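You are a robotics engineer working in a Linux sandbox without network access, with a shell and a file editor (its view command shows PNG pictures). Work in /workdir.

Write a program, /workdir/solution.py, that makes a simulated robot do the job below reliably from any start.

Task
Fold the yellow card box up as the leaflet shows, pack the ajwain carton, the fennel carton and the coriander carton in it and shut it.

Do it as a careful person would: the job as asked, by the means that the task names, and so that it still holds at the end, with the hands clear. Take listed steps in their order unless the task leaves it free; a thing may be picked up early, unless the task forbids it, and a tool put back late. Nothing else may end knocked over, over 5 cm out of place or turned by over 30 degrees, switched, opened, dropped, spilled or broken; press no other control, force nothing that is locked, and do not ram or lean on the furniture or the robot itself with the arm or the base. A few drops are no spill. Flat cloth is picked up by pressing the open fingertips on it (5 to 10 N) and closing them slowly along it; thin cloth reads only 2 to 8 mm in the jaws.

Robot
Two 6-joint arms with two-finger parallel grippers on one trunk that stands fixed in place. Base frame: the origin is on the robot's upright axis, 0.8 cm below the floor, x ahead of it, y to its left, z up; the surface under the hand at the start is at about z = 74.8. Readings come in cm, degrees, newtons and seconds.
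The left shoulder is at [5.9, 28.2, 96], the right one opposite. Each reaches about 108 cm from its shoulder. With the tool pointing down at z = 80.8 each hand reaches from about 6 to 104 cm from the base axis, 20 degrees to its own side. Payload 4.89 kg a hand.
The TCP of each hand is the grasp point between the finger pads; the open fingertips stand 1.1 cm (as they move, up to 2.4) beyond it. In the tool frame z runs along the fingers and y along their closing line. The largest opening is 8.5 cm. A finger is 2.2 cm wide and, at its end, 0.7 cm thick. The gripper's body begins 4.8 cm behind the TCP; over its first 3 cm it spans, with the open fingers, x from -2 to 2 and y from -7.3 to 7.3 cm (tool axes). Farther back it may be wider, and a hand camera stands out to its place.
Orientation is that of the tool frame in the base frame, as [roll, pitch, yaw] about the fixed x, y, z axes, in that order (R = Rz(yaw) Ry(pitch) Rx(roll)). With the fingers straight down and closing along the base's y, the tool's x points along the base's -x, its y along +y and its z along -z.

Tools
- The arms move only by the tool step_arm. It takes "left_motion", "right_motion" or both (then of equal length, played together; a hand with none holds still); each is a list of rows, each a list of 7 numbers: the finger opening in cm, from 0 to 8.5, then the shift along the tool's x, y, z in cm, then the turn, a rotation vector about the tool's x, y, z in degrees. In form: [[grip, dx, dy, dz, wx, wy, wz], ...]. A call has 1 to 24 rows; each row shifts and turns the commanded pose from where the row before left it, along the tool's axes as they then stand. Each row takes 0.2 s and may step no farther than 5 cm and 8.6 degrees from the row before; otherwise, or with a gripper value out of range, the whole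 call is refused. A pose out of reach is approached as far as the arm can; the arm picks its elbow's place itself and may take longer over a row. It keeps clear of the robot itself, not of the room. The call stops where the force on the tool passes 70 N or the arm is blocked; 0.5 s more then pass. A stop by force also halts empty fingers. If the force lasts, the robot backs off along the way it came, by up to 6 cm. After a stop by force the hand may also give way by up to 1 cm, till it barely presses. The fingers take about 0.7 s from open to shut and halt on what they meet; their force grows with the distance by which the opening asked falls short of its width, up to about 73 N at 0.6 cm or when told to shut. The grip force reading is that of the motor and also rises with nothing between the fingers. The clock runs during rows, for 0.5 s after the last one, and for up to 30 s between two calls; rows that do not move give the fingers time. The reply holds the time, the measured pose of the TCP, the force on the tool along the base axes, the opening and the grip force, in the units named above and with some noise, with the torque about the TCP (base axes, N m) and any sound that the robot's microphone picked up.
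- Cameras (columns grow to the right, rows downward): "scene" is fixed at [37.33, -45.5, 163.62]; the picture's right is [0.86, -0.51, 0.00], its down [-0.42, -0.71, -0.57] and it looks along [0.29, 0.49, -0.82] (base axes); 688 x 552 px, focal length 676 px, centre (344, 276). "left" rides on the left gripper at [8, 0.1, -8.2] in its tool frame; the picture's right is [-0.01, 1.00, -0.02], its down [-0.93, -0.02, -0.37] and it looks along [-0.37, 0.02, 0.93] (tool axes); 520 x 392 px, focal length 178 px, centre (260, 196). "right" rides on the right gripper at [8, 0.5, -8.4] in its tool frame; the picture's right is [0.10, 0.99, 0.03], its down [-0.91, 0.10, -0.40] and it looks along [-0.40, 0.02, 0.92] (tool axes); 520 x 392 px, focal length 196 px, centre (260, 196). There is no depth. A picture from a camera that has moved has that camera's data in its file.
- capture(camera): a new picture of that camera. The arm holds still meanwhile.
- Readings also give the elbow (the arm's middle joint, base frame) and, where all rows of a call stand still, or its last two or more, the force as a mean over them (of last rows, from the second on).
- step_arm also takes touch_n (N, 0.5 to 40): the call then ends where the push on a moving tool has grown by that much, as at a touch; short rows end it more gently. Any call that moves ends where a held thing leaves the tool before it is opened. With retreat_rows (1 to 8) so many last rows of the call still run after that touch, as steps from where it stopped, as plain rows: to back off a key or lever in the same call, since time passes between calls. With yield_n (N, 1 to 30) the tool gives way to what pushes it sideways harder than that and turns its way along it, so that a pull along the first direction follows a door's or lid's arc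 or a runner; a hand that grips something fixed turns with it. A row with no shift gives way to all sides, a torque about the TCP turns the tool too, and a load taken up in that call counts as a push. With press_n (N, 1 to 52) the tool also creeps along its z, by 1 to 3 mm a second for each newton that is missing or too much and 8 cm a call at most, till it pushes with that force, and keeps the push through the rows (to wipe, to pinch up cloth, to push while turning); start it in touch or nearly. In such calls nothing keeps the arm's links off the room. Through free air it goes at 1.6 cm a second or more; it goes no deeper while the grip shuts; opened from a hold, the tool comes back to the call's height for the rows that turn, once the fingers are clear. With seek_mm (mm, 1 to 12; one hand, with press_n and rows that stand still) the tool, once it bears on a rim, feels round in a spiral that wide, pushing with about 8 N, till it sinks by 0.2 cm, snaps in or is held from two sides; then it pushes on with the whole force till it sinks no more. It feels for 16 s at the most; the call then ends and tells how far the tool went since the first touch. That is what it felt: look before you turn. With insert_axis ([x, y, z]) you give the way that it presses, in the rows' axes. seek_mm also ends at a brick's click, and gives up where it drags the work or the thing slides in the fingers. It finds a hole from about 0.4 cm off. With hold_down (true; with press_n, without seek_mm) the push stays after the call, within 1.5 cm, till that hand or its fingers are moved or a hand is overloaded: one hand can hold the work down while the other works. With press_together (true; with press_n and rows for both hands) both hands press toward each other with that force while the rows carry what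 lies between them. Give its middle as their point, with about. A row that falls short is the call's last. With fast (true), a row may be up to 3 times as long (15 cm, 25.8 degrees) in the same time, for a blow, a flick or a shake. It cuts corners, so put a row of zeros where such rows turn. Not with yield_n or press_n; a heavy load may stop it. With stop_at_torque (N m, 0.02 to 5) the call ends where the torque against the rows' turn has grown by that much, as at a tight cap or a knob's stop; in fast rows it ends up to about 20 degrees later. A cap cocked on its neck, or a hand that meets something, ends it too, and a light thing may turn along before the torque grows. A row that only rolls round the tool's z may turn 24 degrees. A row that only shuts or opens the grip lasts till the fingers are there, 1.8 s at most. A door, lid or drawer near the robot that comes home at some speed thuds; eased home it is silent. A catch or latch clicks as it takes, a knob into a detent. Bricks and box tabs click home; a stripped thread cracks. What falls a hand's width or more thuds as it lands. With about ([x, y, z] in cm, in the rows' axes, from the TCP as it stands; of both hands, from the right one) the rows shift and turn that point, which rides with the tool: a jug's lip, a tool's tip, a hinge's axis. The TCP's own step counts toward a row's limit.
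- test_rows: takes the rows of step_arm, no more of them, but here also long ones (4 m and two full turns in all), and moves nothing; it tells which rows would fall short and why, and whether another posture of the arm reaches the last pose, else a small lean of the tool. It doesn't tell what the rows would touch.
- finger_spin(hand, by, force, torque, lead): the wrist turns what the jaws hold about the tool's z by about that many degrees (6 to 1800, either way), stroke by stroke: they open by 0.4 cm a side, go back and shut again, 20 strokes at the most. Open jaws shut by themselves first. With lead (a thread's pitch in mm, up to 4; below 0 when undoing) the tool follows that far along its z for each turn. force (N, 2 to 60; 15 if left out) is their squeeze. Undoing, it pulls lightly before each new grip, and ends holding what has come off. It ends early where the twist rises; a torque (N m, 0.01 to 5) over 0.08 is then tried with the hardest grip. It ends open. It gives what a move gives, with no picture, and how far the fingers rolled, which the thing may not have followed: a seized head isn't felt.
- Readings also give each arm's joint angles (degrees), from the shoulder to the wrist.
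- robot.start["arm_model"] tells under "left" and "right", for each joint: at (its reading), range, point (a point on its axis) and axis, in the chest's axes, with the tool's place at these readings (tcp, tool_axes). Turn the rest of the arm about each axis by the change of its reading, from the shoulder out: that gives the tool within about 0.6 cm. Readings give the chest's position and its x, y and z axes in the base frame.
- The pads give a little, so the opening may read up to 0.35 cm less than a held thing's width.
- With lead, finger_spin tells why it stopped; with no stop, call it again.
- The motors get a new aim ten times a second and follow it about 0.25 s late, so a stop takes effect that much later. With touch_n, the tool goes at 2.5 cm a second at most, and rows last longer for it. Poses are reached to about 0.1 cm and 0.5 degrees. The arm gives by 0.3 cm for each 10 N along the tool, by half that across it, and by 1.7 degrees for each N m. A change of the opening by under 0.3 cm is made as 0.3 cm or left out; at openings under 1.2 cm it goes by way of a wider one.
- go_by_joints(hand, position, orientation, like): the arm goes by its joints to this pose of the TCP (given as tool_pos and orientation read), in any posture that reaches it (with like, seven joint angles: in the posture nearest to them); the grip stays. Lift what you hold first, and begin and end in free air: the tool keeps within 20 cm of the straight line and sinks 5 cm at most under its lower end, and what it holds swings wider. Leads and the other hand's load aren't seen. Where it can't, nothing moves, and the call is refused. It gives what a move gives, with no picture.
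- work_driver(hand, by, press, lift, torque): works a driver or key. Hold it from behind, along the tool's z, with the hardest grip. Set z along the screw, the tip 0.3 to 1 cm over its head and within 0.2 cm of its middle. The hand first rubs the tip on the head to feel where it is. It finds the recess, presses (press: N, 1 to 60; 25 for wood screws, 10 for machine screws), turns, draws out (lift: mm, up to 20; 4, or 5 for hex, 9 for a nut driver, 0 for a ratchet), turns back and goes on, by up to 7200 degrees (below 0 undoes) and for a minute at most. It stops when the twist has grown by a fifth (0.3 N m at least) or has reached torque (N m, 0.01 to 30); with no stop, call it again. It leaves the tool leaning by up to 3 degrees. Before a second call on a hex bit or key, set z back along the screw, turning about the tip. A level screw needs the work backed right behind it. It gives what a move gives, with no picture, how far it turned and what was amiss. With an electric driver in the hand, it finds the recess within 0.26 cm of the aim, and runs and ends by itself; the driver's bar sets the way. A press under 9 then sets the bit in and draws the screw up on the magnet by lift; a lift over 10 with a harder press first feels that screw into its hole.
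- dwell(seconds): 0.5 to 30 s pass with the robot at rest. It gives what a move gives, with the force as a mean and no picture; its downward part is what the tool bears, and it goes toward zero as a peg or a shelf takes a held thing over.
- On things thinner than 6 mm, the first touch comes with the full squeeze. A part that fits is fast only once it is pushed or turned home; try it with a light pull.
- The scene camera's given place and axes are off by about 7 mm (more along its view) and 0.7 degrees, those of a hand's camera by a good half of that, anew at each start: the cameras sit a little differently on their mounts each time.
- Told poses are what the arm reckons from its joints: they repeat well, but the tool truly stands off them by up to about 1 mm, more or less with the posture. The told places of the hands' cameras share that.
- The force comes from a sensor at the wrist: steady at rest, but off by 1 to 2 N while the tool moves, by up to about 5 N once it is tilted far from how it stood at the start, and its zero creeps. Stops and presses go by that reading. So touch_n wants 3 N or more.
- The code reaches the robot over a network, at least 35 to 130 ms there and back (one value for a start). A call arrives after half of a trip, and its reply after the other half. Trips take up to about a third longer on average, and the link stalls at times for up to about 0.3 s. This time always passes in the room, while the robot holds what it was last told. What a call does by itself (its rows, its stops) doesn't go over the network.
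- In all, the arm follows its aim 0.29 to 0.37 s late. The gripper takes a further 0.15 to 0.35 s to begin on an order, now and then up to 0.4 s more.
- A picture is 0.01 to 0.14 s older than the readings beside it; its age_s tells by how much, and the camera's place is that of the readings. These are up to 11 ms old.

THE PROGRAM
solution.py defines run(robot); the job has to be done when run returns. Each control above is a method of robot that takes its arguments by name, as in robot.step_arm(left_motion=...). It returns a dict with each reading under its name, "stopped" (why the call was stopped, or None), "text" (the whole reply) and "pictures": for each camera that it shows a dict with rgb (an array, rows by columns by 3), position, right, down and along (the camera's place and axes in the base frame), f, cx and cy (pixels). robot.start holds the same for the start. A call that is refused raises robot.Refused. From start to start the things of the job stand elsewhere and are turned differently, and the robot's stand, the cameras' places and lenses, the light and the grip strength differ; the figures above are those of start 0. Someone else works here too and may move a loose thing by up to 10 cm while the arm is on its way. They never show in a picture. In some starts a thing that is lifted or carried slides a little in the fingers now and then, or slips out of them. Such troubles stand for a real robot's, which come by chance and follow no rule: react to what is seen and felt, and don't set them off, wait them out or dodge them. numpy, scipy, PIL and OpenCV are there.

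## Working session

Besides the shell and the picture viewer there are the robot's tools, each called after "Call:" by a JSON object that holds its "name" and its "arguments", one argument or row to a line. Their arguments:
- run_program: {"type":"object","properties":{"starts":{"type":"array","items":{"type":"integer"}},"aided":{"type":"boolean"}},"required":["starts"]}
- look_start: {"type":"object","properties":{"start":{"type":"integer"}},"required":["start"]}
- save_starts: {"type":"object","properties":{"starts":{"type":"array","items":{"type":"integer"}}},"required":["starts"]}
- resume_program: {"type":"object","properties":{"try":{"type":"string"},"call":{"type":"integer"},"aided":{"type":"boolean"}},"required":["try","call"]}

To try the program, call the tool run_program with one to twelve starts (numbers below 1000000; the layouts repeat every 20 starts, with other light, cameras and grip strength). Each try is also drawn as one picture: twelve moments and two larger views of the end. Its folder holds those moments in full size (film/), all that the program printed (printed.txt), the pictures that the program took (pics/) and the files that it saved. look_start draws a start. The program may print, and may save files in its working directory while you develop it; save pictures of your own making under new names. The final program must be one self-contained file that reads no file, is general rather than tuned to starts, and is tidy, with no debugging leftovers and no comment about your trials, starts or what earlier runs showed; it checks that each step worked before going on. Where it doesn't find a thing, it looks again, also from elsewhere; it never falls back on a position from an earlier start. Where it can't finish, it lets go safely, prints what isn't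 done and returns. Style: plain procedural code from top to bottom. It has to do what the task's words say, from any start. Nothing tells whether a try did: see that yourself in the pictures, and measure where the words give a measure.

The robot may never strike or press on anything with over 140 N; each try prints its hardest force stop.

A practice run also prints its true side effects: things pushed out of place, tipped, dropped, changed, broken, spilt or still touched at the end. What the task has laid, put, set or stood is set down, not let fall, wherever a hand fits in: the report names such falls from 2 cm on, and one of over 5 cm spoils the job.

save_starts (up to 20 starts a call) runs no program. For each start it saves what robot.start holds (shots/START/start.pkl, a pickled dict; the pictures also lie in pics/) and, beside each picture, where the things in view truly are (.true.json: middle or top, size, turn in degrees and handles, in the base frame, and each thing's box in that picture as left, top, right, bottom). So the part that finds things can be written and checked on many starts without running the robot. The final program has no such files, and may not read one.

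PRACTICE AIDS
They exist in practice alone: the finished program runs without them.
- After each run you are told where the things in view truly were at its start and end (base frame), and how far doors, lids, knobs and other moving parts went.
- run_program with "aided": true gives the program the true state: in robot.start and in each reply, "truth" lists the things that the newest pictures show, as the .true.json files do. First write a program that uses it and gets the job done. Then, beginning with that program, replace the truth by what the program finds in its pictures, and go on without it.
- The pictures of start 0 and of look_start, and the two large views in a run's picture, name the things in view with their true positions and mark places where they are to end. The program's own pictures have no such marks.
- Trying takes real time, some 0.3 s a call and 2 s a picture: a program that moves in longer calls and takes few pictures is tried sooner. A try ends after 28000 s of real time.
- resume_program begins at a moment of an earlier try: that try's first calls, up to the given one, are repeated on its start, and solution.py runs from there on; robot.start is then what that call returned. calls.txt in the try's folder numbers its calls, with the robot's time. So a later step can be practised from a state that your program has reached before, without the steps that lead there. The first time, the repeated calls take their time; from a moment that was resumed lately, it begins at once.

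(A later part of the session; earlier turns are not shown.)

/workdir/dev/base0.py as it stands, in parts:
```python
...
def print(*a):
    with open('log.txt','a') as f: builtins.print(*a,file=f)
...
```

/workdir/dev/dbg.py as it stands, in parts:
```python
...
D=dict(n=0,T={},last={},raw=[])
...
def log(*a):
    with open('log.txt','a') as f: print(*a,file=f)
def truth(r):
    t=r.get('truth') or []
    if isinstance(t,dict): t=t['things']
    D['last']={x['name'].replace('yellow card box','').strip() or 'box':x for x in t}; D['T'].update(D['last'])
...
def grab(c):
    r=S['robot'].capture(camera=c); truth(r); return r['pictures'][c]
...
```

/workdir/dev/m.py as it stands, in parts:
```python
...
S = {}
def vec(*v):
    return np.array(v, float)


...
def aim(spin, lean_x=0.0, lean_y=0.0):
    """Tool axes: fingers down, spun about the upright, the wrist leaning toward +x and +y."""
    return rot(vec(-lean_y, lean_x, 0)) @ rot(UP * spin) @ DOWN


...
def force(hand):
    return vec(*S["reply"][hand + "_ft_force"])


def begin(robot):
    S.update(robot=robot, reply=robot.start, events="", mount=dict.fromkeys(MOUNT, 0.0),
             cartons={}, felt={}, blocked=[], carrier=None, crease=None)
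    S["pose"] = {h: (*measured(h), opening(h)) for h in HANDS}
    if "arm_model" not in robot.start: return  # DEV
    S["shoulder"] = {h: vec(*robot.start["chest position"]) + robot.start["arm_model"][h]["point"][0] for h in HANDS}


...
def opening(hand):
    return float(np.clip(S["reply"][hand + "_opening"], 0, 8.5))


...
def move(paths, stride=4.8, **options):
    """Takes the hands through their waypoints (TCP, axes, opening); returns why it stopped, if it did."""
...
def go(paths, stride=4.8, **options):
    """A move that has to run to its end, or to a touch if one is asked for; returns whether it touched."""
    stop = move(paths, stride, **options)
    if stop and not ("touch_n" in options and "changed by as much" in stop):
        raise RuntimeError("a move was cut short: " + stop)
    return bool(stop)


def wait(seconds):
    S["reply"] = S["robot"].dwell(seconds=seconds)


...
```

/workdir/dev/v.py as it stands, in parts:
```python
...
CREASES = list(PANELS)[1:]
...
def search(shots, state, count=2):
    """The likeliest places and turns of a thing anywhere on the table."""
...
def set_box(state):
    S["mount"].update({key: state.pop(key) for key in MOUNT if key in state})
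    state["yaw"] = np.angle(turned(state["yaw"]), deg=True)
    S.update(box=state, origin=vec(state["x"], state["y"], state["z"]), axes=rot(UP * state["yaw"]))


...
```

```bash
cd /workdir && cat dev/e27.py | cut -c1-220; for d in runs/037_*; do echo $d; grep -v STOP $d/log.txt | cut -c1-330 | head -8; done | head -70
```

```text
def run(robot):
    begin(robot); setbox(False)
    z=S['origin'][2]
    T=truth()
    go({'left':[(vec(55,45,105),aim(0),8.5)]})
    for i,k in enumerate(('fennel carton','ajwain carton','coriander carton')):
        c=T[k]; spin=(c['yaw']+90)%180-90; w=c['size'][1]; h=(.8,.8,.25)[i]
        pose=lambda h,g:(vec(*c['centre'][:2],z+h+2.2),aim(spin),g)
        go({'right':[pose(9,8.5)]}); shot('right'); go({'right':[pose(4,w+2)]}); c=truth()[k]; spin=(c['yaw']-spin+90)%180-90+spin
        go({'right':[pose(4,w+2),pose(h,w+2),pose(h,w+.8)]}); out=[]
        for d in (0,.05,.1,.15,.2,.3,.4,.5,.7):
            if i==1: go({'right':[pose(h,w-d+.8)]}); 
            else: go({'right':[pose(h,w+1.5)]})
            if i==1 and d<.35: go({'right':[pose(h,w-d+.4)]})
            go({'right':[pose(h,w-d)]}); out.append(f"{d}:{w-S['reply']['right_opening']:.2f}/{S['reply']['right_finger_force']:.0f}")
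            if 'crack' in S['reply']['text']: break
        log(k,w,*out)
        go({'right':[pose(h,w+2),pose(9,w+2)]})
    go({'right':[(vec(50,-50,110),aim(0,-80,0),8.5)]}); shot('right')
runs/037_start12
fennel carton 4.3 0:-0.02/0 0.05:-0.02/4 0.1:0.01/7 0.15:0.01/9 0.2:0.07/41 0.3:0.01/18 0.4:0.07/28 0.5:0.07/46 0.7:0.10/56
ajwain carton 4.3 0:-0.05/0 0.05:-0.02/3 0.1:-0.02/6 0.15:0.01/9 0.2:0.01/12 0.3:0.01/16 0.4:0.07/28 0.5:0.07/40 0.7:0.13/57
coriander carton 4.3 0:-0.02/1 0.05:-0.02/0 0.1:-0.02/5 0.15:0.01/8 0.2:-0.86/2 0.3:0.01/22 0.4:0.07/28 0.5:0.07/42 0.7:0.13/52
runs/037_start20
fennel carton 3.8 0:-0.05/0 0.05:0.06/1 0.1:0.06/1 0.15:0.06/4 0.2:0.09/7 0.3:0.09/14 0.4:0.13/27 0.5:0.16/32 0.7:0.37/38
ajwain carton 3.8 0:-0.05/0 0.05:-0.01/0 0.1:0.06/2 0.15:0.09/6 0.2:0.09/8 0.3:0.09/14 0.4:0.13/26 0.5:0.23/29 0.7:0.37/33
coriander carton 3.8 0:-0.05/0 0.05:0.06/2 0.1:0.06/2 0.15:0.06/5 0.2:0.09/8 0.3:0.09/14 0.4:0.13/30 0.5:0.16/35 0.7:0.34/39
runs/037_start31
TEXT ['heard: crack']
fennel carton 3.8 0:-0.04/0 0.05:0.04/2 0.1:0.04/2 0.15:0.09/3 0.2:0.12/4 0.3:0.33/0 0.4:0.44/0 0.5:0.52/0 0.7:0.76/0
TEXT ['heard: crack']
ajwain carton 3.8 0:-0.04/0 0.05:0.04/2 0.1:0.04/1 0.15:0.09/3 0.2:0.12/4 0.3:0.36/5
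TEXT ['heard: crack']
coriander carton 3.8 0:-0.01/1 0.05:-0.01/0 0.1:0.04/2 0.15:0.09/4 0.2:0.15/4 0.3:0.41/5
runs/037_start33
TEXT ['heard: crack']
fennel carton 4.1 0:-0.01/0 0.05:0.02/2 0.1:0.02/1 0.15:0.05/5 0.2:0.22/0 0.3:0.29/0 0.4:0.43/0 0.5:0.53/0 0.7:0.56/7
TEXT ['heard: crack']
ajwain carton 4.1 0:-0.01/0 0.05:0.02/1 0.1:0.05/5 0.15:0.05/7 0.2:0.05/9 0.3:0.09/14 0.4:0.43/0 0.5:0.50/0 0.7:0.70/0
TEXT ['heard: crack']
coriander carton 4.1 0:0.02/0 0.05:0.02/0 0.1:0.02/4 0.15:0.05/7 0.2:0.09/0 0.3:0.29/0 0.4:0.39/1 0.5:0.50/0 0.7:0.70/1
runs/037_start41
fennel carton 4.1 0:-0.02/0 0.05:0.03/3 0.1:0.03/4 0.15:0.03/5 0.2:0.03/13 0.3:0.03/17 0.4:0.03/26 0.5:0.03/29 0.7:0.05/48
ajwain carton 4.1 0:-0.02/0 0.05:-0.02/3 0.1:-0.02/4 0.15:0.03/5 0.2:0.03/8 0.3:0.03/17 0.4:0.03/26 0.5:0.03/28 0.7:0.05/44
coriander carton 4.1 0:-0.02/0 0.05:-0.02/2 0.1:-0.02/4 0.15:-0.02/5 0.2:0.03/12 0.3:0.03/18 0.4:0.03/22 0.5:0.03/28 0.7:0.05/47
runs/037_start53
fennel carton 4.1 0:-0.03/0 0.05:0.02/2 0.1:0.02/4 0.15:0.02/5 0.2:0.02/5 0.3:0.05/9 0.4:0.05/15 0.5:0.10/21 0.7:0.10/32
ajwain carton 4.1 0:-0.03/0 0.05:0.02/3 0.1:0.02/1 0.15:0.02/4 0.2:0.02/5 0.3:0.05/10 0.4:0.05/15 0.5:0.10/22 0.7:0.10/32
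coriander carton 4.1 0:-0.03/0 0.05:0.02/3 0.1:0.02/1 0.15:0.02/4 0.2:0.02/4 0.3:0.05/10 0.4:0.05/15 0.5:0.10/21 0.7:0.10/32
runs/037_start66
TEXT ['heard: crack']
fennel carton 3.9 0:-0.03/1 0.05:-0.03/3 0.1:0.01/6 0.15:0.14/44 0.2:0.14/0 0.3:0.27/0 0.4:0.33/0 0.5:0.41/2 0.7:0.46/22
TEXT ['heard: crack']
ajwain carton 3.9 0:-0.03/1 0.05:-0.03/4 0.1:-0.03/7 0.15:0.54/39
TEXT ['heard: crack']
coriander carton 3.9 0:-0.03/0 0.05:-0.03/4 0.1:0.01/6 0.15:0.31/57 0.2:0.23/0 0.3:0.27/0 0.4:0.41/0 0.5:0.46/4 0.7:0.50/19
runs/037_start87
fennel carton 4.3 0:-0.02/0 0.05:0.01/2 0.1:0.01/3 0.15:0.01/3 0.2:0.01/6 0.3:0.01/5 0.4:0.01/8 0.5:0.01/12 0.7:0.06/17
ajwain carton 4.3 0:-0.02/0 0.05:0.01/1 0.1:0.01/3 0.15:0.01/3 0.2:0.01/6 0.3:0.01/6 0.4:0.01/8 0.5:0.01/12 0.7:0.06/17
coriander carton 4.3 0:-0.02/0 0.05:0.01/2 0.1:0.01/3 0.15:0.01/2 0.2:0.01/6 0.3:0.01/6 0.4:0.01/9 0.5:0.06/12 0.7:0.06/17
```

```bash
cd /workdir && python3 - <<'E'
import glob,re
for d in sorted(glob.glob('runs/05[147]_*')):
    L=open(d+'/log.txt').read().split('\n'); out=[]; w=None; cur=[]
    for l in L:
        m=re.search(r'err .* w([\d.]+) tilt',l)
        if m: w=float(m.group(1))
        m=re.match(r'\s+grip ([\d.]+) ([\d.]+)',l)
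        if m: cur.append((float(m.group(1)),float(m.group(2))))
        m=re.match(r'\s+carried ([\d.]+)',l)
        if m: out.append(f"{cur[0][0]:.2f}:"+','.join(str(c[1]) for c in cur[:6])+f">{m.group(1)}"); cur=[]
    if out: print(d[5:],w,' | '.join(out))
E
```

```text
051_start0 3.8 3.86:0.0,0.1,0.1,0.4,3.8>3.6 | 3.74:1.7>2.3 | 3.78:0.8,0.8,4.9>5.1
051_start1 4.1 4.15:0.0,0.1,1.6>1.6 | 4.03:1.6>1.5 | 4.11:0.0,0.2,1.7>2.3
051_start2 4.1 4.06:0.0,2.6>2.8 | 4.06:1.4,0.6,3.0>3.9 | 4.06:2.2>2.2 | 4.10:0.1,0.1,2.6>3.2 | 4.10:0.1,2.3>1.4
051_start3 4.0 4.02:0.1,0.0,1.2,2.5>2.2 | 3.94:2.3>2.3 | 3.98:0.0,0.7,3.0>2.6 | 3.98:0.1,0.5,2.3>2.6 | 3.98:0.3,0.3,2.6>2.2
051_start6 3.9 4.00:0.1,0.1,0.0,0.5,6.5>6.7 | 3.88:1.1,4.2>4.0 | 3.88:1.8>1.8 | 3.92:0.0,1.0,4.3>4.0
054_start1 4.1 4.15:0.1,0.1,2.2>2.0 | 4.02:2.0>1.5 | 4.11:0.0,0.0,2.0>1.8
054_start10 4.1 4.12:0.1,0.1,0.2,1.9>1.6 | 4.01:1.9>1.8 | 4.05:1.3,0.4,3.5>3.3 | 4.05:0.8,0.3,3.3>3.6 | 4.05:0.0,1.2,4.4>3.5 | 4.05:1.0,0.7,2.3>2.5
054_start12 4.3 4.25:4.5>4.8 | 4.29:2.2>2.4 | 4.24:5.0>4.6
054_start13 4.1 4.09:0.1,2.0>1.2
054_start14 4.0 4.11:0.1,0.0,0.0,0.6,0.2,2.3>1.3 | 3.95:0.9,2.5>2.5 | 3.95:0.5,2.8>2.8
054_start4 3.8 3.97:0.0,0.1,0.1,0.1,0.0,1.8>2.3
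054_start5 4.2 4.27:0.1,0.3,2.4>2.4 | 4.19:2.0>1.1 | 4.23:0.3,0.1,1.8>1.5 | 4.23:0.9,0.9,3.9>3.0 | 4.23:3.3>3.2
054_start9 4.2 4.28:0.4,0.9,0.1,1.3,1.7>2.0
057_start15 3.9 4.02:0.0,0.1,0.0,2.2>2.3 | 3.94:1.0,0.2,2.2>2.2 | 3.94:0.9,0.1,3.8>3.8
057_start16 3.8 3.94:0.1,0.1,0.1,0.0,0.1,2.5>2.4 | 3.78:1.2,2.8>2.2
057_start18 4.1 4.12:0.1,0.2,1.1,0.9,3.0>2.6 | 4.00:2.3>1.9 | 4.02:1.2,0.1,4.2>3.9 | 4.04:0.4,0.6,1.8>1.3
057_start19 4.1 4.06:0.1,1.4,0.8,2.6>2.1 | 3.98:0.2,1.9>2.1 | 3.98:1.4,2.7>2.7 | 3.98:0.4,0.0,0.0,0.0,0.1,0.0>2.0 | 3.98:1.6>1.0 | 4.02:1.0,0.5,0.7,2.2>2.1
057_start2 4.1 4.05:2.7>2.0 | 4.09:0.1,1.4,4.2>3.9 | 4.09:0.7,0.2,3.5>3.6 | 4.09:0.1,1.4,0.8,5.4>5.2 | 4.09:0.9,0.2,1.9>2.1
057_start4 3.8 3.96:0.5,0.1,0.1,0.2,0.0,2.4>2.9 | 3.80:0.7,1.4,5.0>5.4 | 3.80:0.9,0.6,4.5>4.1 | 3.80:2.6>2.3
057_start6 3.9 3.97:0.1,0.0,2.7>2.6
057_start7 4.3 4.29:0.0,0.1,0.0,1.9>1.6 | 4.21:0.9,2.8>2.0 | 4.21:1.2,2.1>1.6
057_start8 3.7 3.87:0.0,0.1,0.1,0.1,0.5,3.0>3.2 | 3.71:0.1,1.0,3.2>3.8 | 3.71:2.0>1.8
057_start9 4.2 4.26:0.4,0.1,0.0,1.5,2.3>2.0
```

```bash
cd /workdir && awk '$2>483 && $2<500' runs/057_start19/calls.txt | cut -c1-200; echo; awk '$2>26 && $2<40' runs/057_start19/calls.txt | cut -c1-200; cat runs/037_start66/log.txt | cut -c1-150; sed -n 5,22p runs/037_start66/calls.txt | cut -c1-200
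```

```text
264 484.4 s step_arm
265 485.5 s dwell
266 485.6 s capture
267 487.3 s step_arm
268 488.6 s step_arm
269 490.3 s step_arm
270 492.4 s step_arm
271 494.1 s step_arm
272 495.9 s step_arm
273 497.4 s step_arm
274 499.1 s step_arm

18 26.8 s step_arm
19 27.9 s dwell
20 27.9 s capture
21 29.7 s step_arm
22 31.2 s step_arm
23 32.9 s step_arm
24 34.6 s step_arm
25 36.8 s step_arm
TEXT ['heard: crack']
fennel carton 3.9 0:-0.03/1 0.05:-0.03/3 0.1:0.01/6 0.15:0.14/44 0.2:0.14/0 0.3:0.27/0 0.4:0.33/0 0.5:0.41/2 0.7:0.46/22
TEXT ['heard: crack']
ajwain carton 3.9 0:-0.03/1 0.05:-0.03/4 0.1:-0.03/7 0.15:0.54/39
TEXT ['heard: crack']
coriander carton 3.9 0:-0.03/0 0.05:-0.03/4 0.1:0.01/6 0.15:0.31/57 0.2:0.23/0 0.3:0.27/0 0.4:0.41/0 0.5:0.46/4 0.7:0.50/19
5 6.8 s step_arm
6 8.1 s step_arm
7 9.4 s step_arm
8 10.8 s step_arm
9 12.1 s step_arm
10 13.6 s step_arm
11 15.2 s step_arm
12 16.6 s step_arm
13 17.9 s step_arm
14 19.0 s step_arm
15 20.3 s step_arm
16 21.6 s step_arm
17 23.1 s step_arm
18 24.6 s step_arm
19 26.0 s step_arm
20 27.3 s step_arm
21 28.6 s step_arm
22 30.0 s step_arm
```

```bash
cd /workdir && cat > dev/e28.py <<'E'
def run(robot):
    begin(robot); truth(robot.start)
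    T=D['T']; z=T['box']['centre'][2]-.15
    set_box(dict(thing="box", x=65, y=10, z=z, yaw=0, **dict.fromkeys(CREASES, 0.0)))
    go({'left':[(vec(55,55,105),aim(0),8.5)]})
    for i,k in enumerate(('fennel carton','ajwain carton','coriander carton')):
        c=T[k]; spin=(c['yaw']+90)%180-90; w=c['size'][1]; h=.95
        pose=lambda h,g:(vec(*c['centre'][:2],z+h+2.2),aim(spin),g)
        move({'right':[pose(9,8.5)]}); grab('right'); move({'right':[pose(4,w+2)]}); c=T[k]; spin=(c['yaw']-spin+90)%180-90+spin
        move({'right':[pose(4,w+2),pose(h,w+2),pose(h,w+.8)]}); S['events']=''
        log(k,w)
        rd=lambda:f"{100*(w-S['reply']['right_opening']):.0f}/{S['reply']['right_finger_force']:.1f}"+('!' if 'crack' in S['reply']['text'] else '')
        for d in (0,.04,.08,.12,.16,.2,.24):
            out=[]
            for j in range(3):
                move({'right':[pose(h,w-d+.8),pose(h,w-d+(.31,.45,2.5)[i])]}); wait(.5)
                move({'right':[pose(h+.02,w-d)]}); o=[rd()]
                for _ in range(2 if j==0 else 1): wait(.5); o.append(rd())
                out.append(' '.join(o))
                if 'crack' in S['events']+S['reply']['text'] or '!' in out[-1]: break
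            log(' ',d,' | '.join(out))
            if '!' in ''.join(out) or 'crack' in S['events']: break
        move({'right':[pose(h,w+2),pose(9,w+2)]})
    move({'right':[(vec(50,-50,110),aim(0,-80,0),8.5)]}); grab('right')
E
cat dev/m.py dev/v.py dev/dbg.py dev/e28.py > solution.py; python3 -m py_compile solution.py
```

```text
(no output)
```

Call:
{"name": "run_program", "arguments": {
  "starts": [19,33,66,31,12],
  "aided": true
}}

```text
start 19: the program ran to its end; ended at 282 s after 204 calls; force stops 0; side effects: sb ajwain broken; sb fennel broken; sb coriander broken; picture: runs/058_start19/film.png
truly, at the start (base frame, cm): yellow card box middle [75.6, 23.0, 74.8], turned -5.0 degrees; ajwain carton middle [82.3, -3.9, 75.8], turned 104.0 degrees; yellow card box inside top [75.6, 23.2, 75.0], turned -5.0 degrees; fennel carton middle [59.7, -16.2, 75.8], turned 53.0 degrees; coriander carton middle [75.8, -16.4, 75.8], turned 98.0 degrees; yellow card box left side middle [64.1, 24.0, 74.8], turned to 0.0 degrees (shut 90.0, open 0.0); yellow card box left back ear middle [65.1, 35.0, 74.8], turned to 0.0 degrees (shut 90.0, open 0.0); yellow card box left front ear middle [63.1, 12.8, 74.8], turned to -0.0 degrees (shut 90.0, open 0.0); yellow card box back wall middle [76.6, 34.0, 74.8], turned to -0.0 degrees (shut 90.0, open 0.0); yellow card box front wall middle [74.7, 12.0, 74.8], turned to -0.0 degrees (shut 90.0, open 0.0); yellow card box wall top middle [74.4, 9.2, 74.8], turned to -0.0 degrees (shut 90.0, open 0.0); yellow card box left lid wing middle [67.0, 45.8, 74.8], turned to 0.0 degrees (shut 90.0, open 0.0); yellow card box inner wall middle [74.2, 6.6, 74.8], turned to 0.0 degrees (shut 90.0, open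 0.0); yellow card box lid middle [77.5, 44.6, 74.8], turned to 0.0 degrees (shut 90.0, open 0.0); yellow card box right side middle [87.2, 22.0, 74.8], turned to 0.0 degrees (shut 90.0, open 0.0); yellow card box right back ear middle [88.1, 33.0, 74.8], turned to 0.0 degrees (shut 90.0, open 0.0)
truly, at the end (base frame, cm): yellow card box middle [75.6, 23.0, 74.8], turned -5.0 degrees; ajwain carton middle [82.2, -3.9, 75.8], turned 104.0 degrees; yellow card box inside top [75.6, 23.2, 75.0], turned -5.0 degrees; fennel carton middle [59.7, -16.2, 75.8], turned 53.0 degrees; coriander carton middle [75.8, -16.4, 75.8], turned 98.0 degrees; yellow card box left lid wing middle [67.0, 45.8, 74.8], turned to 0.0 degrees (shut 90.0, open 0.0); yellow card box left back ear middle [65.1, 35.0, 74.8], turned to 0.0 degrees (shut 90.0, open 0.0); yellow card box lid flap middle [78.4, 54.6, 74.8], turned to 0.0 degrees (shut 90.0, open 0.0); yellow card box lid middle [77.5, 44.6, 74.8], turned to 0.0 degrees (shut 90.0, open 0.0); yellow card box back wall middle [76.6, 34.0, 74.8], turned to -0.0 degrees (shut 90.0, open 0.0); yellow card box left side middle [64.1, 24.0, 74.8], turned to 0.0 degrees (shut 90.0, open 0.0)
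truly, parts that move: yellow card box left side turns from 90 (shut) to 0 (open) degrees: 0 at the start, 0 to 0 on the way, 0 at the end; yellow card box left back ear turns from 90 (shut) to 0 (open) degrees: 0 at the start, 0 to 0 on the way, 0 at the end; yellow card box left front ear turns from 90 (shut) to 0 (open) degrees: -0 at the start, -0 to -0 on the way, -0 at the end; yellow card box back wall turns from 90 (shut) to 0 (open) degrees: -0 at the start, -0 to -0 on the way, -0 at the end; yellow card box front wall turns from 90 (shut) to 0 (open) degrees: -0 at the start, -0 to -0 on the way, -0 at the end; yellow card box wall top turns from 90 (shut) to 0 (open) degrees: -0 at the start, -0 to -0 on the way, -0 at the end; yellow card box left lid wing turns from 90 (shut) to 0 (open) degrees: 0 at the start, 0 to 0 on the way, 0 at the end; yellow card box inner wall turns from 90 (shut) to 0 (open) degrees: 0 at the start, 0 to 0 on the way, 0 at the end

start 33: the program ran to its end; ended at 299 s after 215 calls; force stops 0; side effects: sb ajwain broken; sb fennel broken; sb coriander broken; picture: runs/058_start33/film.png
truly, at the start (base frame, cm): yellow card box middle [60.9, 25.9, 74.3], turned -24.0 degrees; ajwain carton middle [84.9, -6.6, 75.3], turned 125.0 degrees; yellow card box inside top [60.9, 26.0, 74.4], turned -24.0 degrees; fennel carton middle [62.5, -9.9, 75.3], turned 26.0 degrees; coriander carton middle [71.0, 3.5, 75.3], turned -126.0 degrees; yellow card box left back ear middle [54.8, 40.6, 74.3], turned to 0.0 degrees (shut 90.0, open 0.0); yellow card box back wall middle [65.3, 36.0, 74.3], turned to -0.0 degrees (shut 90.0, open 0.0); yellow card box left lid wing middle [60.1, 50.2, 74.3],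 turned to 0.0 degrees (shut 90.0, open 0.0); yellow card box lid middle [69.6, 45.7, 74.3], turned to 0.0 degrees (shut 90.0, open 0.0); yellow card box left side middle [50.3, 30.6, 74.3], turned to 0.0 degrees (shut 90.0, open 0.0); yellow card box lid flap middle [73.7, 54.9, 74.3], turned to 0.0 degrees (shut 90.0, open 0.0); yellow card box right back ear middle [75.9, 31.3, 74.3], turned to 0.0 degrees (shut 90.0, open 0.0); yellow card box right lid wing middle [79.4, 41.7, 74.3], turned to 0.0 degrees (shut 90.0, open 0.0); yellow card box inner wall middle [54.2, 10.8, 74.3], turned to 0.0 degrees (shut 90.0, open 0.0); yellow card box right side middle [71.4, 21.2, 74.3], turned to 0.0 degrees (shut 90.0, open 0.0); yellow card box wall top middle [55.3, 13.2, 74.3], turned to -0.0 degrees (shut 90.0, open 0.0)
truly, at the end (base frame, cm): yellow card box middle [60.9, 25.9, 74.3], turned -24.0 degrees; ajwain carton middle [84.9, -6.6, 75.3], turned 125.0 degrees; yellow card box inside top [60.9, 26.0, 74.4], turned -24.0 degrees; fennel carton middle [62.5, -10.0, 75.3], turned 26.0 degrees; coriander carton middle [71.1, 3.5, 75.3], turned -126.0 degrees; yellow card box left lid wing middle [60.1, 50.2, 74.3], turned to 0.0 degrees (shut 90.0, open 0.0); yellow card box left back ear middle [54.8, 40.6, 74.3], turned to 0.0 degrees (shut 90.0, open 0.0); yellow card box lid middle [69.6, 45.7, 74.3], turned to 0.0 degrees (shut 90.0, open 0.0); yellow card box lid flap middle [73.7, 54.9, 74.3], turned to 0.0 degrees (shut 90.0, open 0.0); yellow card box back wall middle [65.3, 36.0, 74.3], turned to -0.0 degrees (shut 90.0, open 0.0); yellow card box left side middle [50.3, 30.6, 74.3], turned to 0.0 degrees (shut 90.0, open 0.0); yellow card box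 right lid wing middle [79.4, 41.7, 74.3], turned to 0.0 degrees (shut 90.0, open 0.0); yellow card box right back ear middle [75.9, 31.3, 74.3], turned to 0.0 degrees (shut 90.0, open 0.0)
truly, parts that move: yellow card box left back ear turns from 90 (shut) to 0 (open) degrees: 0 at the start, 0 to 0 on the way, 0 at the end; yellow card box back wall turns from 90 (shut) to 0 (open) degrees: -0 at the start, -0 to -0 on the way, -0 at the end; yellow card box left lid wing turns from 90 (shut) to 0 (open) degrees: 0 at the start, 0 to 0 on the way, 0 at the end; yellow card box lid turns from 90 (shut) to 0 (open) degrees: 0 at the start, 0 to 0 on the way, 0 at the end; yellow card box left side turns from 90 (shut) to 0 (open) degrees: 0 at the start, 0 to 0 on the way, 0 at the end; yellow card box lid flap turns from 90 (shut) to 0 (open) degrees: 0 at the start, 0 to 0 on the way, 0 at the end; yellow card box right back ear turns from 90 (shut) to 0 (open) degrees: 0 at the start, 0 to 0 on the way, 0 at the end; yellow card box right lid wing turns from 90 (shut) to 0 (open) degrees: 0 at the start, 0 to 0 on the way, 0 at the end

start 66: the program ran to its end; ended at 355 s after 229 calls; force stops 0; side effects: sb fennel broken; sb coriander broken; picture: runs/058_start66/film.png
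truly, at the start (base frame, cm): yellow card box middle [66.5, 5.5, 74.7], turned -4.0 degrees; ajwain carton middle [66.1, -24.1, 75.7], turned -17.0 degrees; yellow card box inside top [66.6, 5.7, 74.9], turned -4.0 degrees; fennel carton middle [48.3, -14.8, 75.7], turned -10.0 degrees; coriander carton middle [76.2, -17.1, 75.7], turned 58.0 degrees; yellow card box back wall middle [67.4, 16.6, 74.7], turned to -0.0 degrees (shut 90.0, open 0.0); yellow card box lid middle [68.2, 27.1, 74.7], turned to 0.0 degrees (shut 90.0, open 0.0); yellow card box left back ear middle [55.9, 17.4, 74.7], turned to 0.0 degrees (shut 90.0, open 0.0); yellow card box right back ear middle [78.9, 15.6, 74.7], turned to 0.0 degrees (shut 90.0, open 0.0); yellow card box left lid wing middle [57.7, 28.2, 74.7], turned to 0.0 degrees (shut 90.0, open 0.0); yellow card box inner wall middle [65.3, -10.9, 74.7], turned to 0.0 degrees (shut 90.0, open 0.0); yellow card box right lid wing middle [78.7, 26.6, 74.7], turned to 0.0 degrees (shut 90.0, open 0.0); yellow card box wall top middle [65.5, -8.3, 74.7], turned to -0.0 degrees (shut 90.0, open 0.0); yellow card box left side middle [55.0, 6.4, 74.7], turned to 0.0 degrees (shut 90.0, open 0.0); yellow card box right side middle [78.1, 4.6, 74.7], turned to 0.0 degrees (shut 90.0, open 0.0); yellow card box lid flap middle [69.0, 37.2, 74.7], turned to 0.0 degrees (shut 90.0, open 0.0)
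truly, at the end (base frame, cm): yellow card box middle [66.5, 5.5, 74.7], turned -4.0 degrees; ajwain carton middle [62.0, -31.1, 75.7], turned -19.0 degrees; yellow card box inside top [66.6, 5.7, 74.9], turned -4.0 degrees; fennel carton middle [48.3, -14.9, 75.7], turned -10.0 degrees; coriander carton middle [76.2, -17.1, 75.7], turned 58.0 degrees; yellow card box lid flap middle [69.0, 37.2, 74.7], turned to 0.0 degrees (shut 90.0, open 0.0); yellow card box left lid wing middle [57.7, 28.2, 74.7], turned to 0.0 degrees (shut 90.0, open 0.0); yellow card box lid middle [68.2, 27.1, 74.7], turned to 0.0 degrees (shut 90.0, open 0.0)
truly, parts that move: yellow card box back wall turns from 90 (shut) to 0 (open) degrees: -0 at the start, -0 to -0 on the way, -0 at the end; yellow card box lid turns from 90 (shut) to 0 (open) degrees: 0 at the start, 0 to 0 on the way, 0 at the end; yellow card box left back ear turns from 90 (shut) to 0 (open) degrees: 0 at the start, 0 to 0 on the way, 0 at the end; yellow card box right back ear turns from 90 (shut) to 0 (open) degrees: 0 at the start, 0 to 0 on the way, 0 at the end; yellow card box left lid wing turns from 90 (shut) to 0 (open) degrees: 0 at the start, 0 to 0 on the way, 0 at the end; yellow card box inner wall turns from 90 (shut) to 0 (open) degrees: 0 at the start, 0 to 0 on the way, 0 at the end; yellow card box right lid wing turns from 90 (shut) to 0 (open) degrees: 0 at the start, 0 to 0 on the way, 0 at the end; yellow card box wall top turns from 90 (shut) to 0 (open) degrees: -0 at the start, -0 to -0 on the way, -0 at the end

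start 31: the program ran to its end; ended at 366 s after 253 calls; force stops 0; side effects: sb ajwain broken; picture: runs/058_start31/film.png
truly, at the start (base frame, cm): yellow card box middle [60.5, 13.1, 74.9], turned -177.0 degrees; ajwain carton middle [77.3, -26.3, 76.0], turned 26.0 degrees; yellow card box inside top [60.5, 12.9, 75.1], turned -177.0 degrees; fennel carton middle [56.8, -31.1, 76.0], turned -112.0 degrees; coriander carton middle [41.3, -34.1, 76.0], turned -66.0 degrees; yellow card box front wall middle [59.8, 24.1, 74.9], turned to -0.0 degrees (shut 90.0, open 0.0); yellow card box wall top middle [59.7, 26.8, 74.9], turned to -0.0 degrees (shut 90.0, open 0.0); yellow card box inner wall middle [59.5, 29.5, 74.9], turned to 0.0 degrees (shut 90.0, open 0.0); yellow card box right front ear middle [48.3, 23.6, 74.9], turned to -0.0 degrees (shut 90.0, open 0.0); yellow card box right side middle [48.9, 12.4, 74.9], turned to 0.0 degrees (shut 90.0, open 0.0); yellow card box left front ear middle [71.3, 25.0, 74.9], turned to -0.0 degrees (shut 90.0, open 0.0); yellow card box left side middle [72.0, 13.8, 74.9], turned to 0.0 degrees (shut 90.0, open 0.0); yellow card box back wall middle [61.2, 2.0, 74.9], turned to -0.0 degrees (shut 90.0, open 0.0); yellow card box right back ear middle [49.6, 1.4, 74.9], turned to 0.0 degrees (shut 90.0, open 0.0); yellow card box left back ear middle [72.7, 2.8, 74.9], turned to 0.0 degrees (shut 90.0, open 0.0); yellow card box lid flap middle [62.4, -18.6, 74.9], turned to 0.0 degrees (shut 90.0, open 0.0)
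truly, at the end (base frame, cm): yellow card box middle [60.5, 13.1, 74.9], turned -177.0 degrees; ajwain carton middle [77.3, -26.3, 76.0], turned 26.0 degrees; yellow card box inside top [60.5, 12.9, 75.1], turned -177.0 degrees; fennel carton middle [56.8, -31.2, 76.0], turned -112.0 degrees; yellow card box inner wall middle [59.5, 29.5, 74.9], turned to 0.0 degrees (shut 90.0, open 0.0); yellow card box wall top middle [59.7, 26.8, 74.9], turned to -0.0 degrees (shut 90.0, open 0.0); yellow card box front wall middle [59.8, 24.1, 74.9], turned to -0.0 degrees (shut 90.0, open 0.0); yellow card box right front ear middle [48.3, 23.6, 74.9], turned to -0.0 degrees (shut 90.0, open 0.0); yellow card box lid flap middle [62.4, -18.6, 74.9], turned to 0.0 degrees (shut 90.0, open 0.0)
truly, parts that move: yellow card box front wall turns from 90 (shut) to 0 (open) degrees: -0 at the start, -0 to -0 on the way, -0 at the end; yellow card box wall top turns from 90 (shut) to 0 (open) degrees: -0 at the start, -0 to -0 on the way, -0 at the end; yellow card box inner wall turns from 90 (shut) to 0 (open) degrees: 0 at the start, 0 to 0 on the way, 0 at the end; yellow card box right front ear turns from 90 (shut) to 0 (open) degrees: -0 at the start, -0 to -0 on the way, -0 at the end; yellow card box right side turns from 90 (shut) to 0 (open) degrees: 0 at the start, 0 to 0 on the way, 0 at the end; yellow card box left front ear turns from 90 (shut) to 0 (open) degrees: -0 at the start, -0 to -0 on the way, -0 at the end; yellow card box left side turns from 90 (shut) to 0 (open) degrees: 0 at the start, 0 to 0 on the way, 0 at the end; yellow card box back wall turns from 90 (shut) to 0 (open) degrees: -0 at the start, -0 to -0 on the way, -0 at the end

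start 12: the program ran to its end; ended at 411 s after 291 calls; force stops 0; side effects: none; picture: runs/058_start12/film.png
truly, at the start (base frame, cm): yellow card box middle [68.6, 8.8, 74.0], turned -5.0 degrees; ajwain carton middle [50.8, -30.3, 74.9], turned -144.0 degrees; yellow card box inside top [68.6, 8.9, 74.2], turned -5.0 degrees; fennel carton middle [51.0, -12.5, 74.9], turned -44.0 degrees; coriander carton middle [61.8, -19.7, 74.9], turned -142.0 degrees; yellow card box left side middle [57.1, 9.8, 74.0], turned to 0.0 degrees (shut 90.0, open 0.0); yellow card box left back ear middle [58.1, 20.8, 74.0], turned to 0.0 degrees (shut 90.0, open 0.0); yellow card box left front ear middle [56.0, -1.4, 74.0], turned to -0.0 degrees (shut 90.0, open 0.0); yellow card box back wall middle [69.6, 19.8, 74.0], turned to -0.0 degrees (shut 90.0, open 0.0); yellow card box inner wall middle [67.0, -7.7, 74.0], turned to 0.0 degrees (shut 90.0, open 0.0); yellow card box left lid wing middle [60.2, 31.6, 74.0], turned to 0.0 degrees (shut 90.0, open 0.0); yellow card box front wall middle [67.6, -2.3, 74.0], turned to -0.0 degrees (shut 90.0, open 0.0); yellow card box wall top middle [67.3, -5.0, 74.0], turned to -0.0 degrees (shut 90.0, open 0.0); yellow card box lid middle [70.6, 30.3, 74.0], turned to 0.0 degrees (shut 90.0, open 0.0); yellow card box right side middle [80.1, 7.7, 74.0], turned to 0.0 degrees (shut 90.0, open 0.0); yellow card box right back ear middle [81.1, 18.6, 74.0], turned to 0.0 degrees (shut 90.0, open 0.0)
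truly, at the end (base frame, cm): yellow card box middle [68.6, 8.8, 74.0], turned -5.0 degrees; ajwain carton middle [47.8, -23.5, 76.0], turned -151.0 degrees; yellow card box inside top [68.6, 8.9, 74.2], turned -5.0 degrees; fennel carton middle [51.0, -12.5, 74.9], turned -44.0 degrees; coriander carton middle [61.8, -19.7, 74.9], turned -142.0 degrees; yellow card box lid flap middle [71.6, 40.3, 74.0], turned to 0.0 degrees (shut 90.0, open 0.0); yellow card box left lid wing middle [60.2, 31.6, 74.0], turned to 0.0 degrees (shut 90.0, open 0.0); yellow card box lid middle [70.6, 30.3, 74.0], turned to 0.0 degrees (shut 90.0, open 0.0)
truly, parts that move: yellow card box left side turns from 90 (shut) to 0 (open) degrees: 0 at the start, 0 to 0 on the way, 0 at the end; yellow card box left back ear turns from 90 (shut) to 0 (open) degrees: 0 at the start, 0 to 0 on the way, 0 at the end; yellow card box left front ear turns from 90 (shut) to 0 (open) degrees: -0 at the start, -0 to -0 on the way, -0 at the end; yellow card box back wall turns from 90 (shut) to 0 (open) degrees: -0 at the start, -0 to -0 on the way, -0 at the end; yellow card box inner wall turns from 90 (shut) to 0 (open) degrees: 0 at the start, 0 to 0 on the way, 0 at the end; yellow card box left lid wing turns from 90 (shut) to 0 (open) degrees: 0 at the start, 0 to 0 on the way, 0 at the end; yellow card box front wall turns from 90 (shut) to 0 (open) degrees: -0 at the start, -0 to -0 on the way, -0 at the end; yellow card box wall top turns from 90 (shut) to 0 (open) degrees: -0 at the start, -0 to -0 on the way, -0 at the end
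```

```bash
cd /workdir && for d in runs/058_*; do echo $d; grep -v -E "STOP|TEXT" $d/log.txt | cut -c1-150; done
```

```text
runs/058_start12
fennel carton 4.3
  0 -2/0.1 -2/0.1 -2/0.0 | -2/0.8 -2/0.5 | -2/0.5 -2/0.5
  0.04 -2/3.6 -2/4.2 -2/4.2 | -2/2.7 -2/3.6 | -2/3.0 -2/3.0
  0.08 1/5.9 1/6.1 1/5.9 | -2/1.6 -2/1.8 | 1/5.5 1/5.4
  0.12 1/8.2 1/8.1 1/7.9 | 1/7.6 1/7.7 | 1/6.8 1/6.3
  0.16 1/8.7 1/8.9 1/8.6 | 1/8.6 1/9.0 | -83/0.9 7/4.0
  0.2 10/7.7 10/8.1 10/7.7 | 10/8.9 10/8.7 | 22/78.8 13/7.5
  0.24 13/8.0 13/7.6 13/7.8 | 22/0.0 13/7.5 | 13/3.6 13/3.6
ajwain carton 4.3
  0 -5/10.8 -5/9.2 -5/8.8 | -5/7.9 -5/8.0 | -26/17.7 -26/17.4
  0.04 1/0.6 1/0.3 1/0.3 | 1/0.1 1/0.0 | 1/0.0 1/0.0
  0.08 10/0.4 10/0.0 10/0.4 | 10/0.1 10/0.1 | 10/0.1 10/0.1
  0.12 13/0.4 13/0.1 13/0.1 | 13/0.3 13/0.2 | 13/0.1 13/0.0
  0.16 13/0.0 13/0.1 13/0.1 | 10/0.3 13/0.0 | 13/0.1 13/0.0
  0.2 13/0.1 13/0.1 13/0.0 | 22/1.1 22/0.6 | 19/0.2 19/0.0
  0.24 19/0.4 19/0.0 22/0.0 | 19/0.1 19/0.0 | 22/0.1 22/0.0
coriander carton 4.3
  0 -2/1.3 -2/1.7 -2/1.6 | -2/0.7 -2/0.9 | -5/0.1 -5/0.1
  0.04 -2/3.8 -2/4.5 -2/4.0 | -2/0.9 -2/0.9 | -2/0.9 -2/1.0
  0.08 -2/4.6 -2/4.6 -2/4.9 | -2/6.1 -2/6.3 | -2/2.9 -2/3.6
  0.12 -2/6.5 -2/6.5 -2/6.5 | -2/4.4 -2/4.2 | 1/7.3 1/6.8
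  0.16 1/9.5 1/9.5 1/9.3 | 1/8.5 1/8.9 | 1/7.4 1/7.9
  0.2 1/11.9 1/11.5 1/11.4 | 1/11.2 1/11.5 | 1/12.2 1/12.7
  0.24 1/20.5 1/21.5 1/21.7 | 1/14.9 1/15.0 | 1/11.9 1/12.4
runs/058_start19
fennel carton 4.1
  0 -1/0.0 -1/0.1 -1/0.1 | -1/0.0 -1/0.1 | -6/0.1 -6/0.0
  0.04 3/0.4 3/0.8 3/0.3 | 3/0.2 3/0.3 | 3/0.1 3/0.1
  0.08 5/0.7 5/1.2 5/1.6 | 3/0.9 3/0.7 | 3/0.5 3/0.2
  0.12 5/2.0 5/1.7 5/1.4 | 3/0.7 3/0.2 | 5/2.0 5/1.6
  0.16 10/2.6 10/3.4 10/2.6 | 14/0.0 14/0.0
ajwain carton 4.1
  0 -1/0.0 -1/0.1 -1/0.1 | -1/0.1 -1/0.0 | -1/0.0 -1/0.1
  0.04 3/0.9 3/1.1 3/0.6 | 3/0.7 3/0.5 | 3/0.4 3/0.5
  0.08 3/0.1 3/0.4 3/0.3 | 5/1.6 5/1.5 | 3/1.1 3/0.5
  0.12 5/2.1 5/1.4 5/1.7 | 5/0.9 5/1.0 | 5/2.3 5/2.1
  0.16 5/2.8 5/2.8 5/2.8 | 10/0.2 10/0.0
coriander carton 4.1
  0 -1/0.0 -1/0.3 -1/0.4 | 3/0.1 3/0.1 | -1/0.1 -1/0.1
  0.04 -1/0.1 -1/0.1 -1/0.0 | -1/0.0 -1/0.0 | -1/0.1 -1/0.1
  0.08 3/0.8 3/1.2 3/0.8 | 3/0.5 3/0.5 | 3/0.5 3/0.0
  0.12 5/1.9 5/1.9 5/1.5 | 3/0.5 3/1.0 | 5/2.0 5/2.2
  0.16 5/2.6 5/2.9 5/2.6 | 10/0.1 10/0.1
runs/058_start31
fennel carton 3.8
  0 -4/0.1 -4/0.0 -4/0.1 | -1/0.5 -1/1.0 | -1/0.1 -1/0.1
  0.04 -1/0.0 -1/0.1 -1/0.1 | 4/1.6 4/1.4 | 4/1.8 4/1.7
  0.08 -1/0.8 -1/1.0 -1/1.2 | -1/0.8 -1/0.8 | 4/1.9 4/2.5
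  0.12 25/4.8 25/4.4 25/4.7 | 9/0.1 9/0.1 | 9/0.1 9/0.0
  0.16 15/0.7 15/1.2 15/1.7 | 15/0.9 15/1.2 | 12/0.0 12/0.1
  0.2 15/1.1 15/1.3 15/1.5 | 15/0.3 15/0.2 | 15/0.0 15/0.6
  0.24 20/2.1 20/2.0 20/2.0 | 20/1.8 20/1.9 | 20/0.9 20/0.7
ajwain carton 3.8
  0 -1/0.6 -1/0.3 -1/0.6 | -1/1.0 -1/0.7 | -1/0.1 -1/0.8
  0.04 -1/0.5 -1/0.8 -1/0.2 | -1/0.4 -1/0.4 | -1/0.1 -1/0.0
  0.08 4/2.0 4/1.5 4/2.0 | 4/1.6 4/1.1 | 4/1.7 4/1.6
  0.12 9/3.7 9/3.5 9/3.3 | 9/2.7 9/3.3 | 15/0.1 15/0.2
coriander carton 3.8
  0 -4/0.0 -4/0.1 -4/0.2 | -4/0.1 -4/0.1 | -4/0.1 -4/0.0
  0.04 -1/0.0 -1/0.0 -1/0.1 | -1/1.1 -1/1.1 | -1/0.2 -1/0.1
  0.08 -1/0.9 -1/0.5 -1/0.8 | 4/2.6 4/2.7 | 4/1.7 4/1.8
  0.12 9/3.3 9/3.5 9/4.3 | 9/2.4 9/2.4 | 4/1.6 4/1.7
  0.16 9/3.5 9/3.9 9/3.0 | 12/4.0 12/3.9 | 12/1.6 12/1.8
  0.2 12/3.3 12/4.0 12/3.8 | 12/2.6 12/1.6 | 15/3.6 15/3.7
  0.24 20/3.7 20/4.4 20/3.9 | 20/3.0 20/3.5 | 15/2.4 15/2.2
SHORT out of reach, approached as far as the arm can: row 12 (row 12: the arm would meet the robot's body; short by 2.3 cm and 8.0 degrees)
runs/058_start33
fennel carton 4.1
  0 -1/0.1 -1/0.0 -1/0.1 | -1/0.0 -1/0.1 | -1/0.4 -1/0.6
  0.04 2/2.2 2/2.4 2/2.3 | 2/1.2 2/1.1 | 2/1.1 2/0.7
  0.08 2/1.4 2/0.7 2/1.0 | 2/3.2 2/3.1 | 2/3.2 2/2.6
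  0.12 5/5.8 5/4.7 5/5.2 | 2/3.1 2/3.2 | 5/6.0 5/5.8
  0.16 5/5.9 5/5.6 5/5.0 | 5/6.5 5/6.2 | -5/0.1! 19/0.1
ajwain carton 4.1
  0 -1/0.1 -1/0.2 -1/0.4 | -5/0.1 -5/0.0 | -1/0.1 -1/0.0
  0.04 -1/0.8 -1/0.1 -1/0.1 | 2/2.7 2/2.2 | 2/1.5 2/1.2
  0.08 2/3.0 2/2.3 2/2.6 | 2/1.4 2/0.8 | 2/1.4 2/1.4
  0.12 5/4.3 5/4.4 5/4.5 | 2/2.6 2/2.8 | 2/2.6 2/2.1
  0.16 43/52.2! -1/1.2 -1/0.1
coriander carton 4.1
  0 2/0.1 2/0.0 2/0.0 | 2/0.4 2/0.1 | -5/0.1 -5/0.6
  0.04 2/0.5 2/0.4 2/0.7 | -1/0.3 -1/0.5 | -1/0.1 -1/0.1
  0.08 2/3.3 2/3.6 2/3.5 | 2/1.1 2/0.8 | 2/0.9 2/0.7
  0.12 5/5.2 5/5.7 5/5.5 | 2/2.5 2/2.2 | 5/5.6 5/6.0
  0.16 5/8.1 5/7.8 5/7.4 | 5/4.4 5/4.5 | 5/7.5 5/7.5
  0.2 5/8.8 5/9.2 5/8.7 | 22/0.5 22/0.3
runs/058_start66
fennel carton 3.9
  0 -3/0.8 -3/0.7 -3/0.5 | -3/0.1 -3/0.2 | -3/0.4 -3/0.7
  0.04 -3/3.8 -3/3.3 -3/4.1 | -3/1.9 -3/1.3 | -3/1.5 -3/0.9
  0.08 -3/3.9 -3/4.3 -3/4.0 | 1/6.0 1/6.6 | -3/3.4 -3/3.5
  0.12 1/5.9 1/6.1 1/5.7 | 1/6.7 1/6.5 | 1/6.9 1/7.6
  0.16 1/15.0 1/15.1 1/15.2 | 50/45.4! 14/0.1
ajwain carton 3.9
  0 1/2.5 1/2.8 1/2.6 | -13/1.4 -13/0.9 | -13/1.7 -13/2.0
  0.04 6/0.6 6/0.7 6/0.9 | -13/0.2 -13/0.9 | -9/0.3 -9/0.1
  0.08 10/0.1 10/0.0 10/0.1 | -9/1.0 -9/0.2 | -7/0.4 -7/0.7
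  0.12 18/0.2 18/0.6 18/1.1 | -3/0.8 -3/0.5 | -3/0.7 -3/1.1
  0.16 14/1.6 14/0.6 14/1.3 | 1/2.3 1/2.3 | 1/2.1 1/2.3
  0.2 18/1.9 18/1.5 18/1.4 | 10/2.7 10/2.2 | 10/0.6 10/0.9
  0.24 10/1.6 10/2.2 10/1.6 | 27/0.1 27/0.0 | 6/0.5 6/0.6
coriander carton 3.9
  0 -3/0.0 -3/0.0 -3/0.0 | -3/1.1 -3/1.5 | -3/0.5 -3/0.1
  0.04 -3/3.9 -3/4.2 -3/4.3 | -3/3.0 -3/3.5 | -3/1.7 -3/1.4
  0.08 1/5.8 1/5.8 1/6.4 | -3/3.5 -3/2.8 | -3/5.8 -3/5.5
  0.12 1/6.3 1/6.7 1/6.1 | 1/6.0 1/6.4 | 1/7.3 1/7.9
  0.16 14/0.0 14/0.1 14/0.1
```

```bash
cd /workdir && cat > dev/e29.py <<'E'
def run(robot):
    begin(robot); truth(robot.start)
    T=D['T']; z=T['box']['centre'][2]-.15
    set_box(dict(thing="box", x=65, y=10, z=z, yaw=0, **dict.fromkeys(CREASES, 0.0)))
    go({'left':[(vec(55,55,105),aim(0),8.5)]})
    for i,k in enumerate(('fennel carton','coriander carton')):
        c=T[k]; spin=(c['yaw']+90)%180-90; w=c['size'][1]; h=.95
        pose=lambda h,g,dx=0:(vec(*c['centre'][:2],z+h+2.2)+(dx,dx,0),aim(spin),g)
        move({'right':[pose(9,8.5)]}); wait(2); grab('right'); c=T[k]; spin=(c['yaw']-spin+90)%180-90+spin
        move({'right':[pose(4,w+2),pose(h,w+2),pose(h,w+.8)]}); S['events']=''; out=[]; z0=c['centre'][2]
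        for d in np.arange(-.06,.1,.02):
            move({'right':[pose(h,w-d+.45),pose(h,w-d)]}); f=S['reply']['right_finger_force']; wait(.5); f2=S['reply']['right_finger_force']; o=w-opening('right')
            move({'right':[pose(h+1.5,w-d)]}); wait(1); a=T[k]['centre'][2]-z0; fz=force('right')[2]
            if a>1: move({'right':[pose(h+1.5,w-d,-3.5),pose(h+1.5,w-d)]},2.5); wait(2)
            out.append(f"{d*100:.0f}:o{o*100:.0f} f{f},{f2} z{a:.1f},{T[k]['centre'][2]-z0:.1f} t{T[k]['tilt']:.0f} F{fz:.1f}")
        log(k[:3],w,' | '.join(out))
        move({'right':[pose(h,w-d),pose(h,w+2),pose(9,w+2)]})
    move({'right':[(vec(40,-60,120),aim(0,0,80),8.5)]}); grab('right')
E
sed -i "s/move({'right':\[pose(h,w-d+.45),pose(h,w-d)\]})/move({'right':[pose(h,S['pose']['right'][2])]}); move({'right':[pose(h,w-d+.45),pose(h,w-d)]})/" dev/e29.py
cat dev/m.py dev/v.py dev/dbg.py dev/e29.py > solution.py; python3 -m py_compile solution.py
```

```text
(no output)
```

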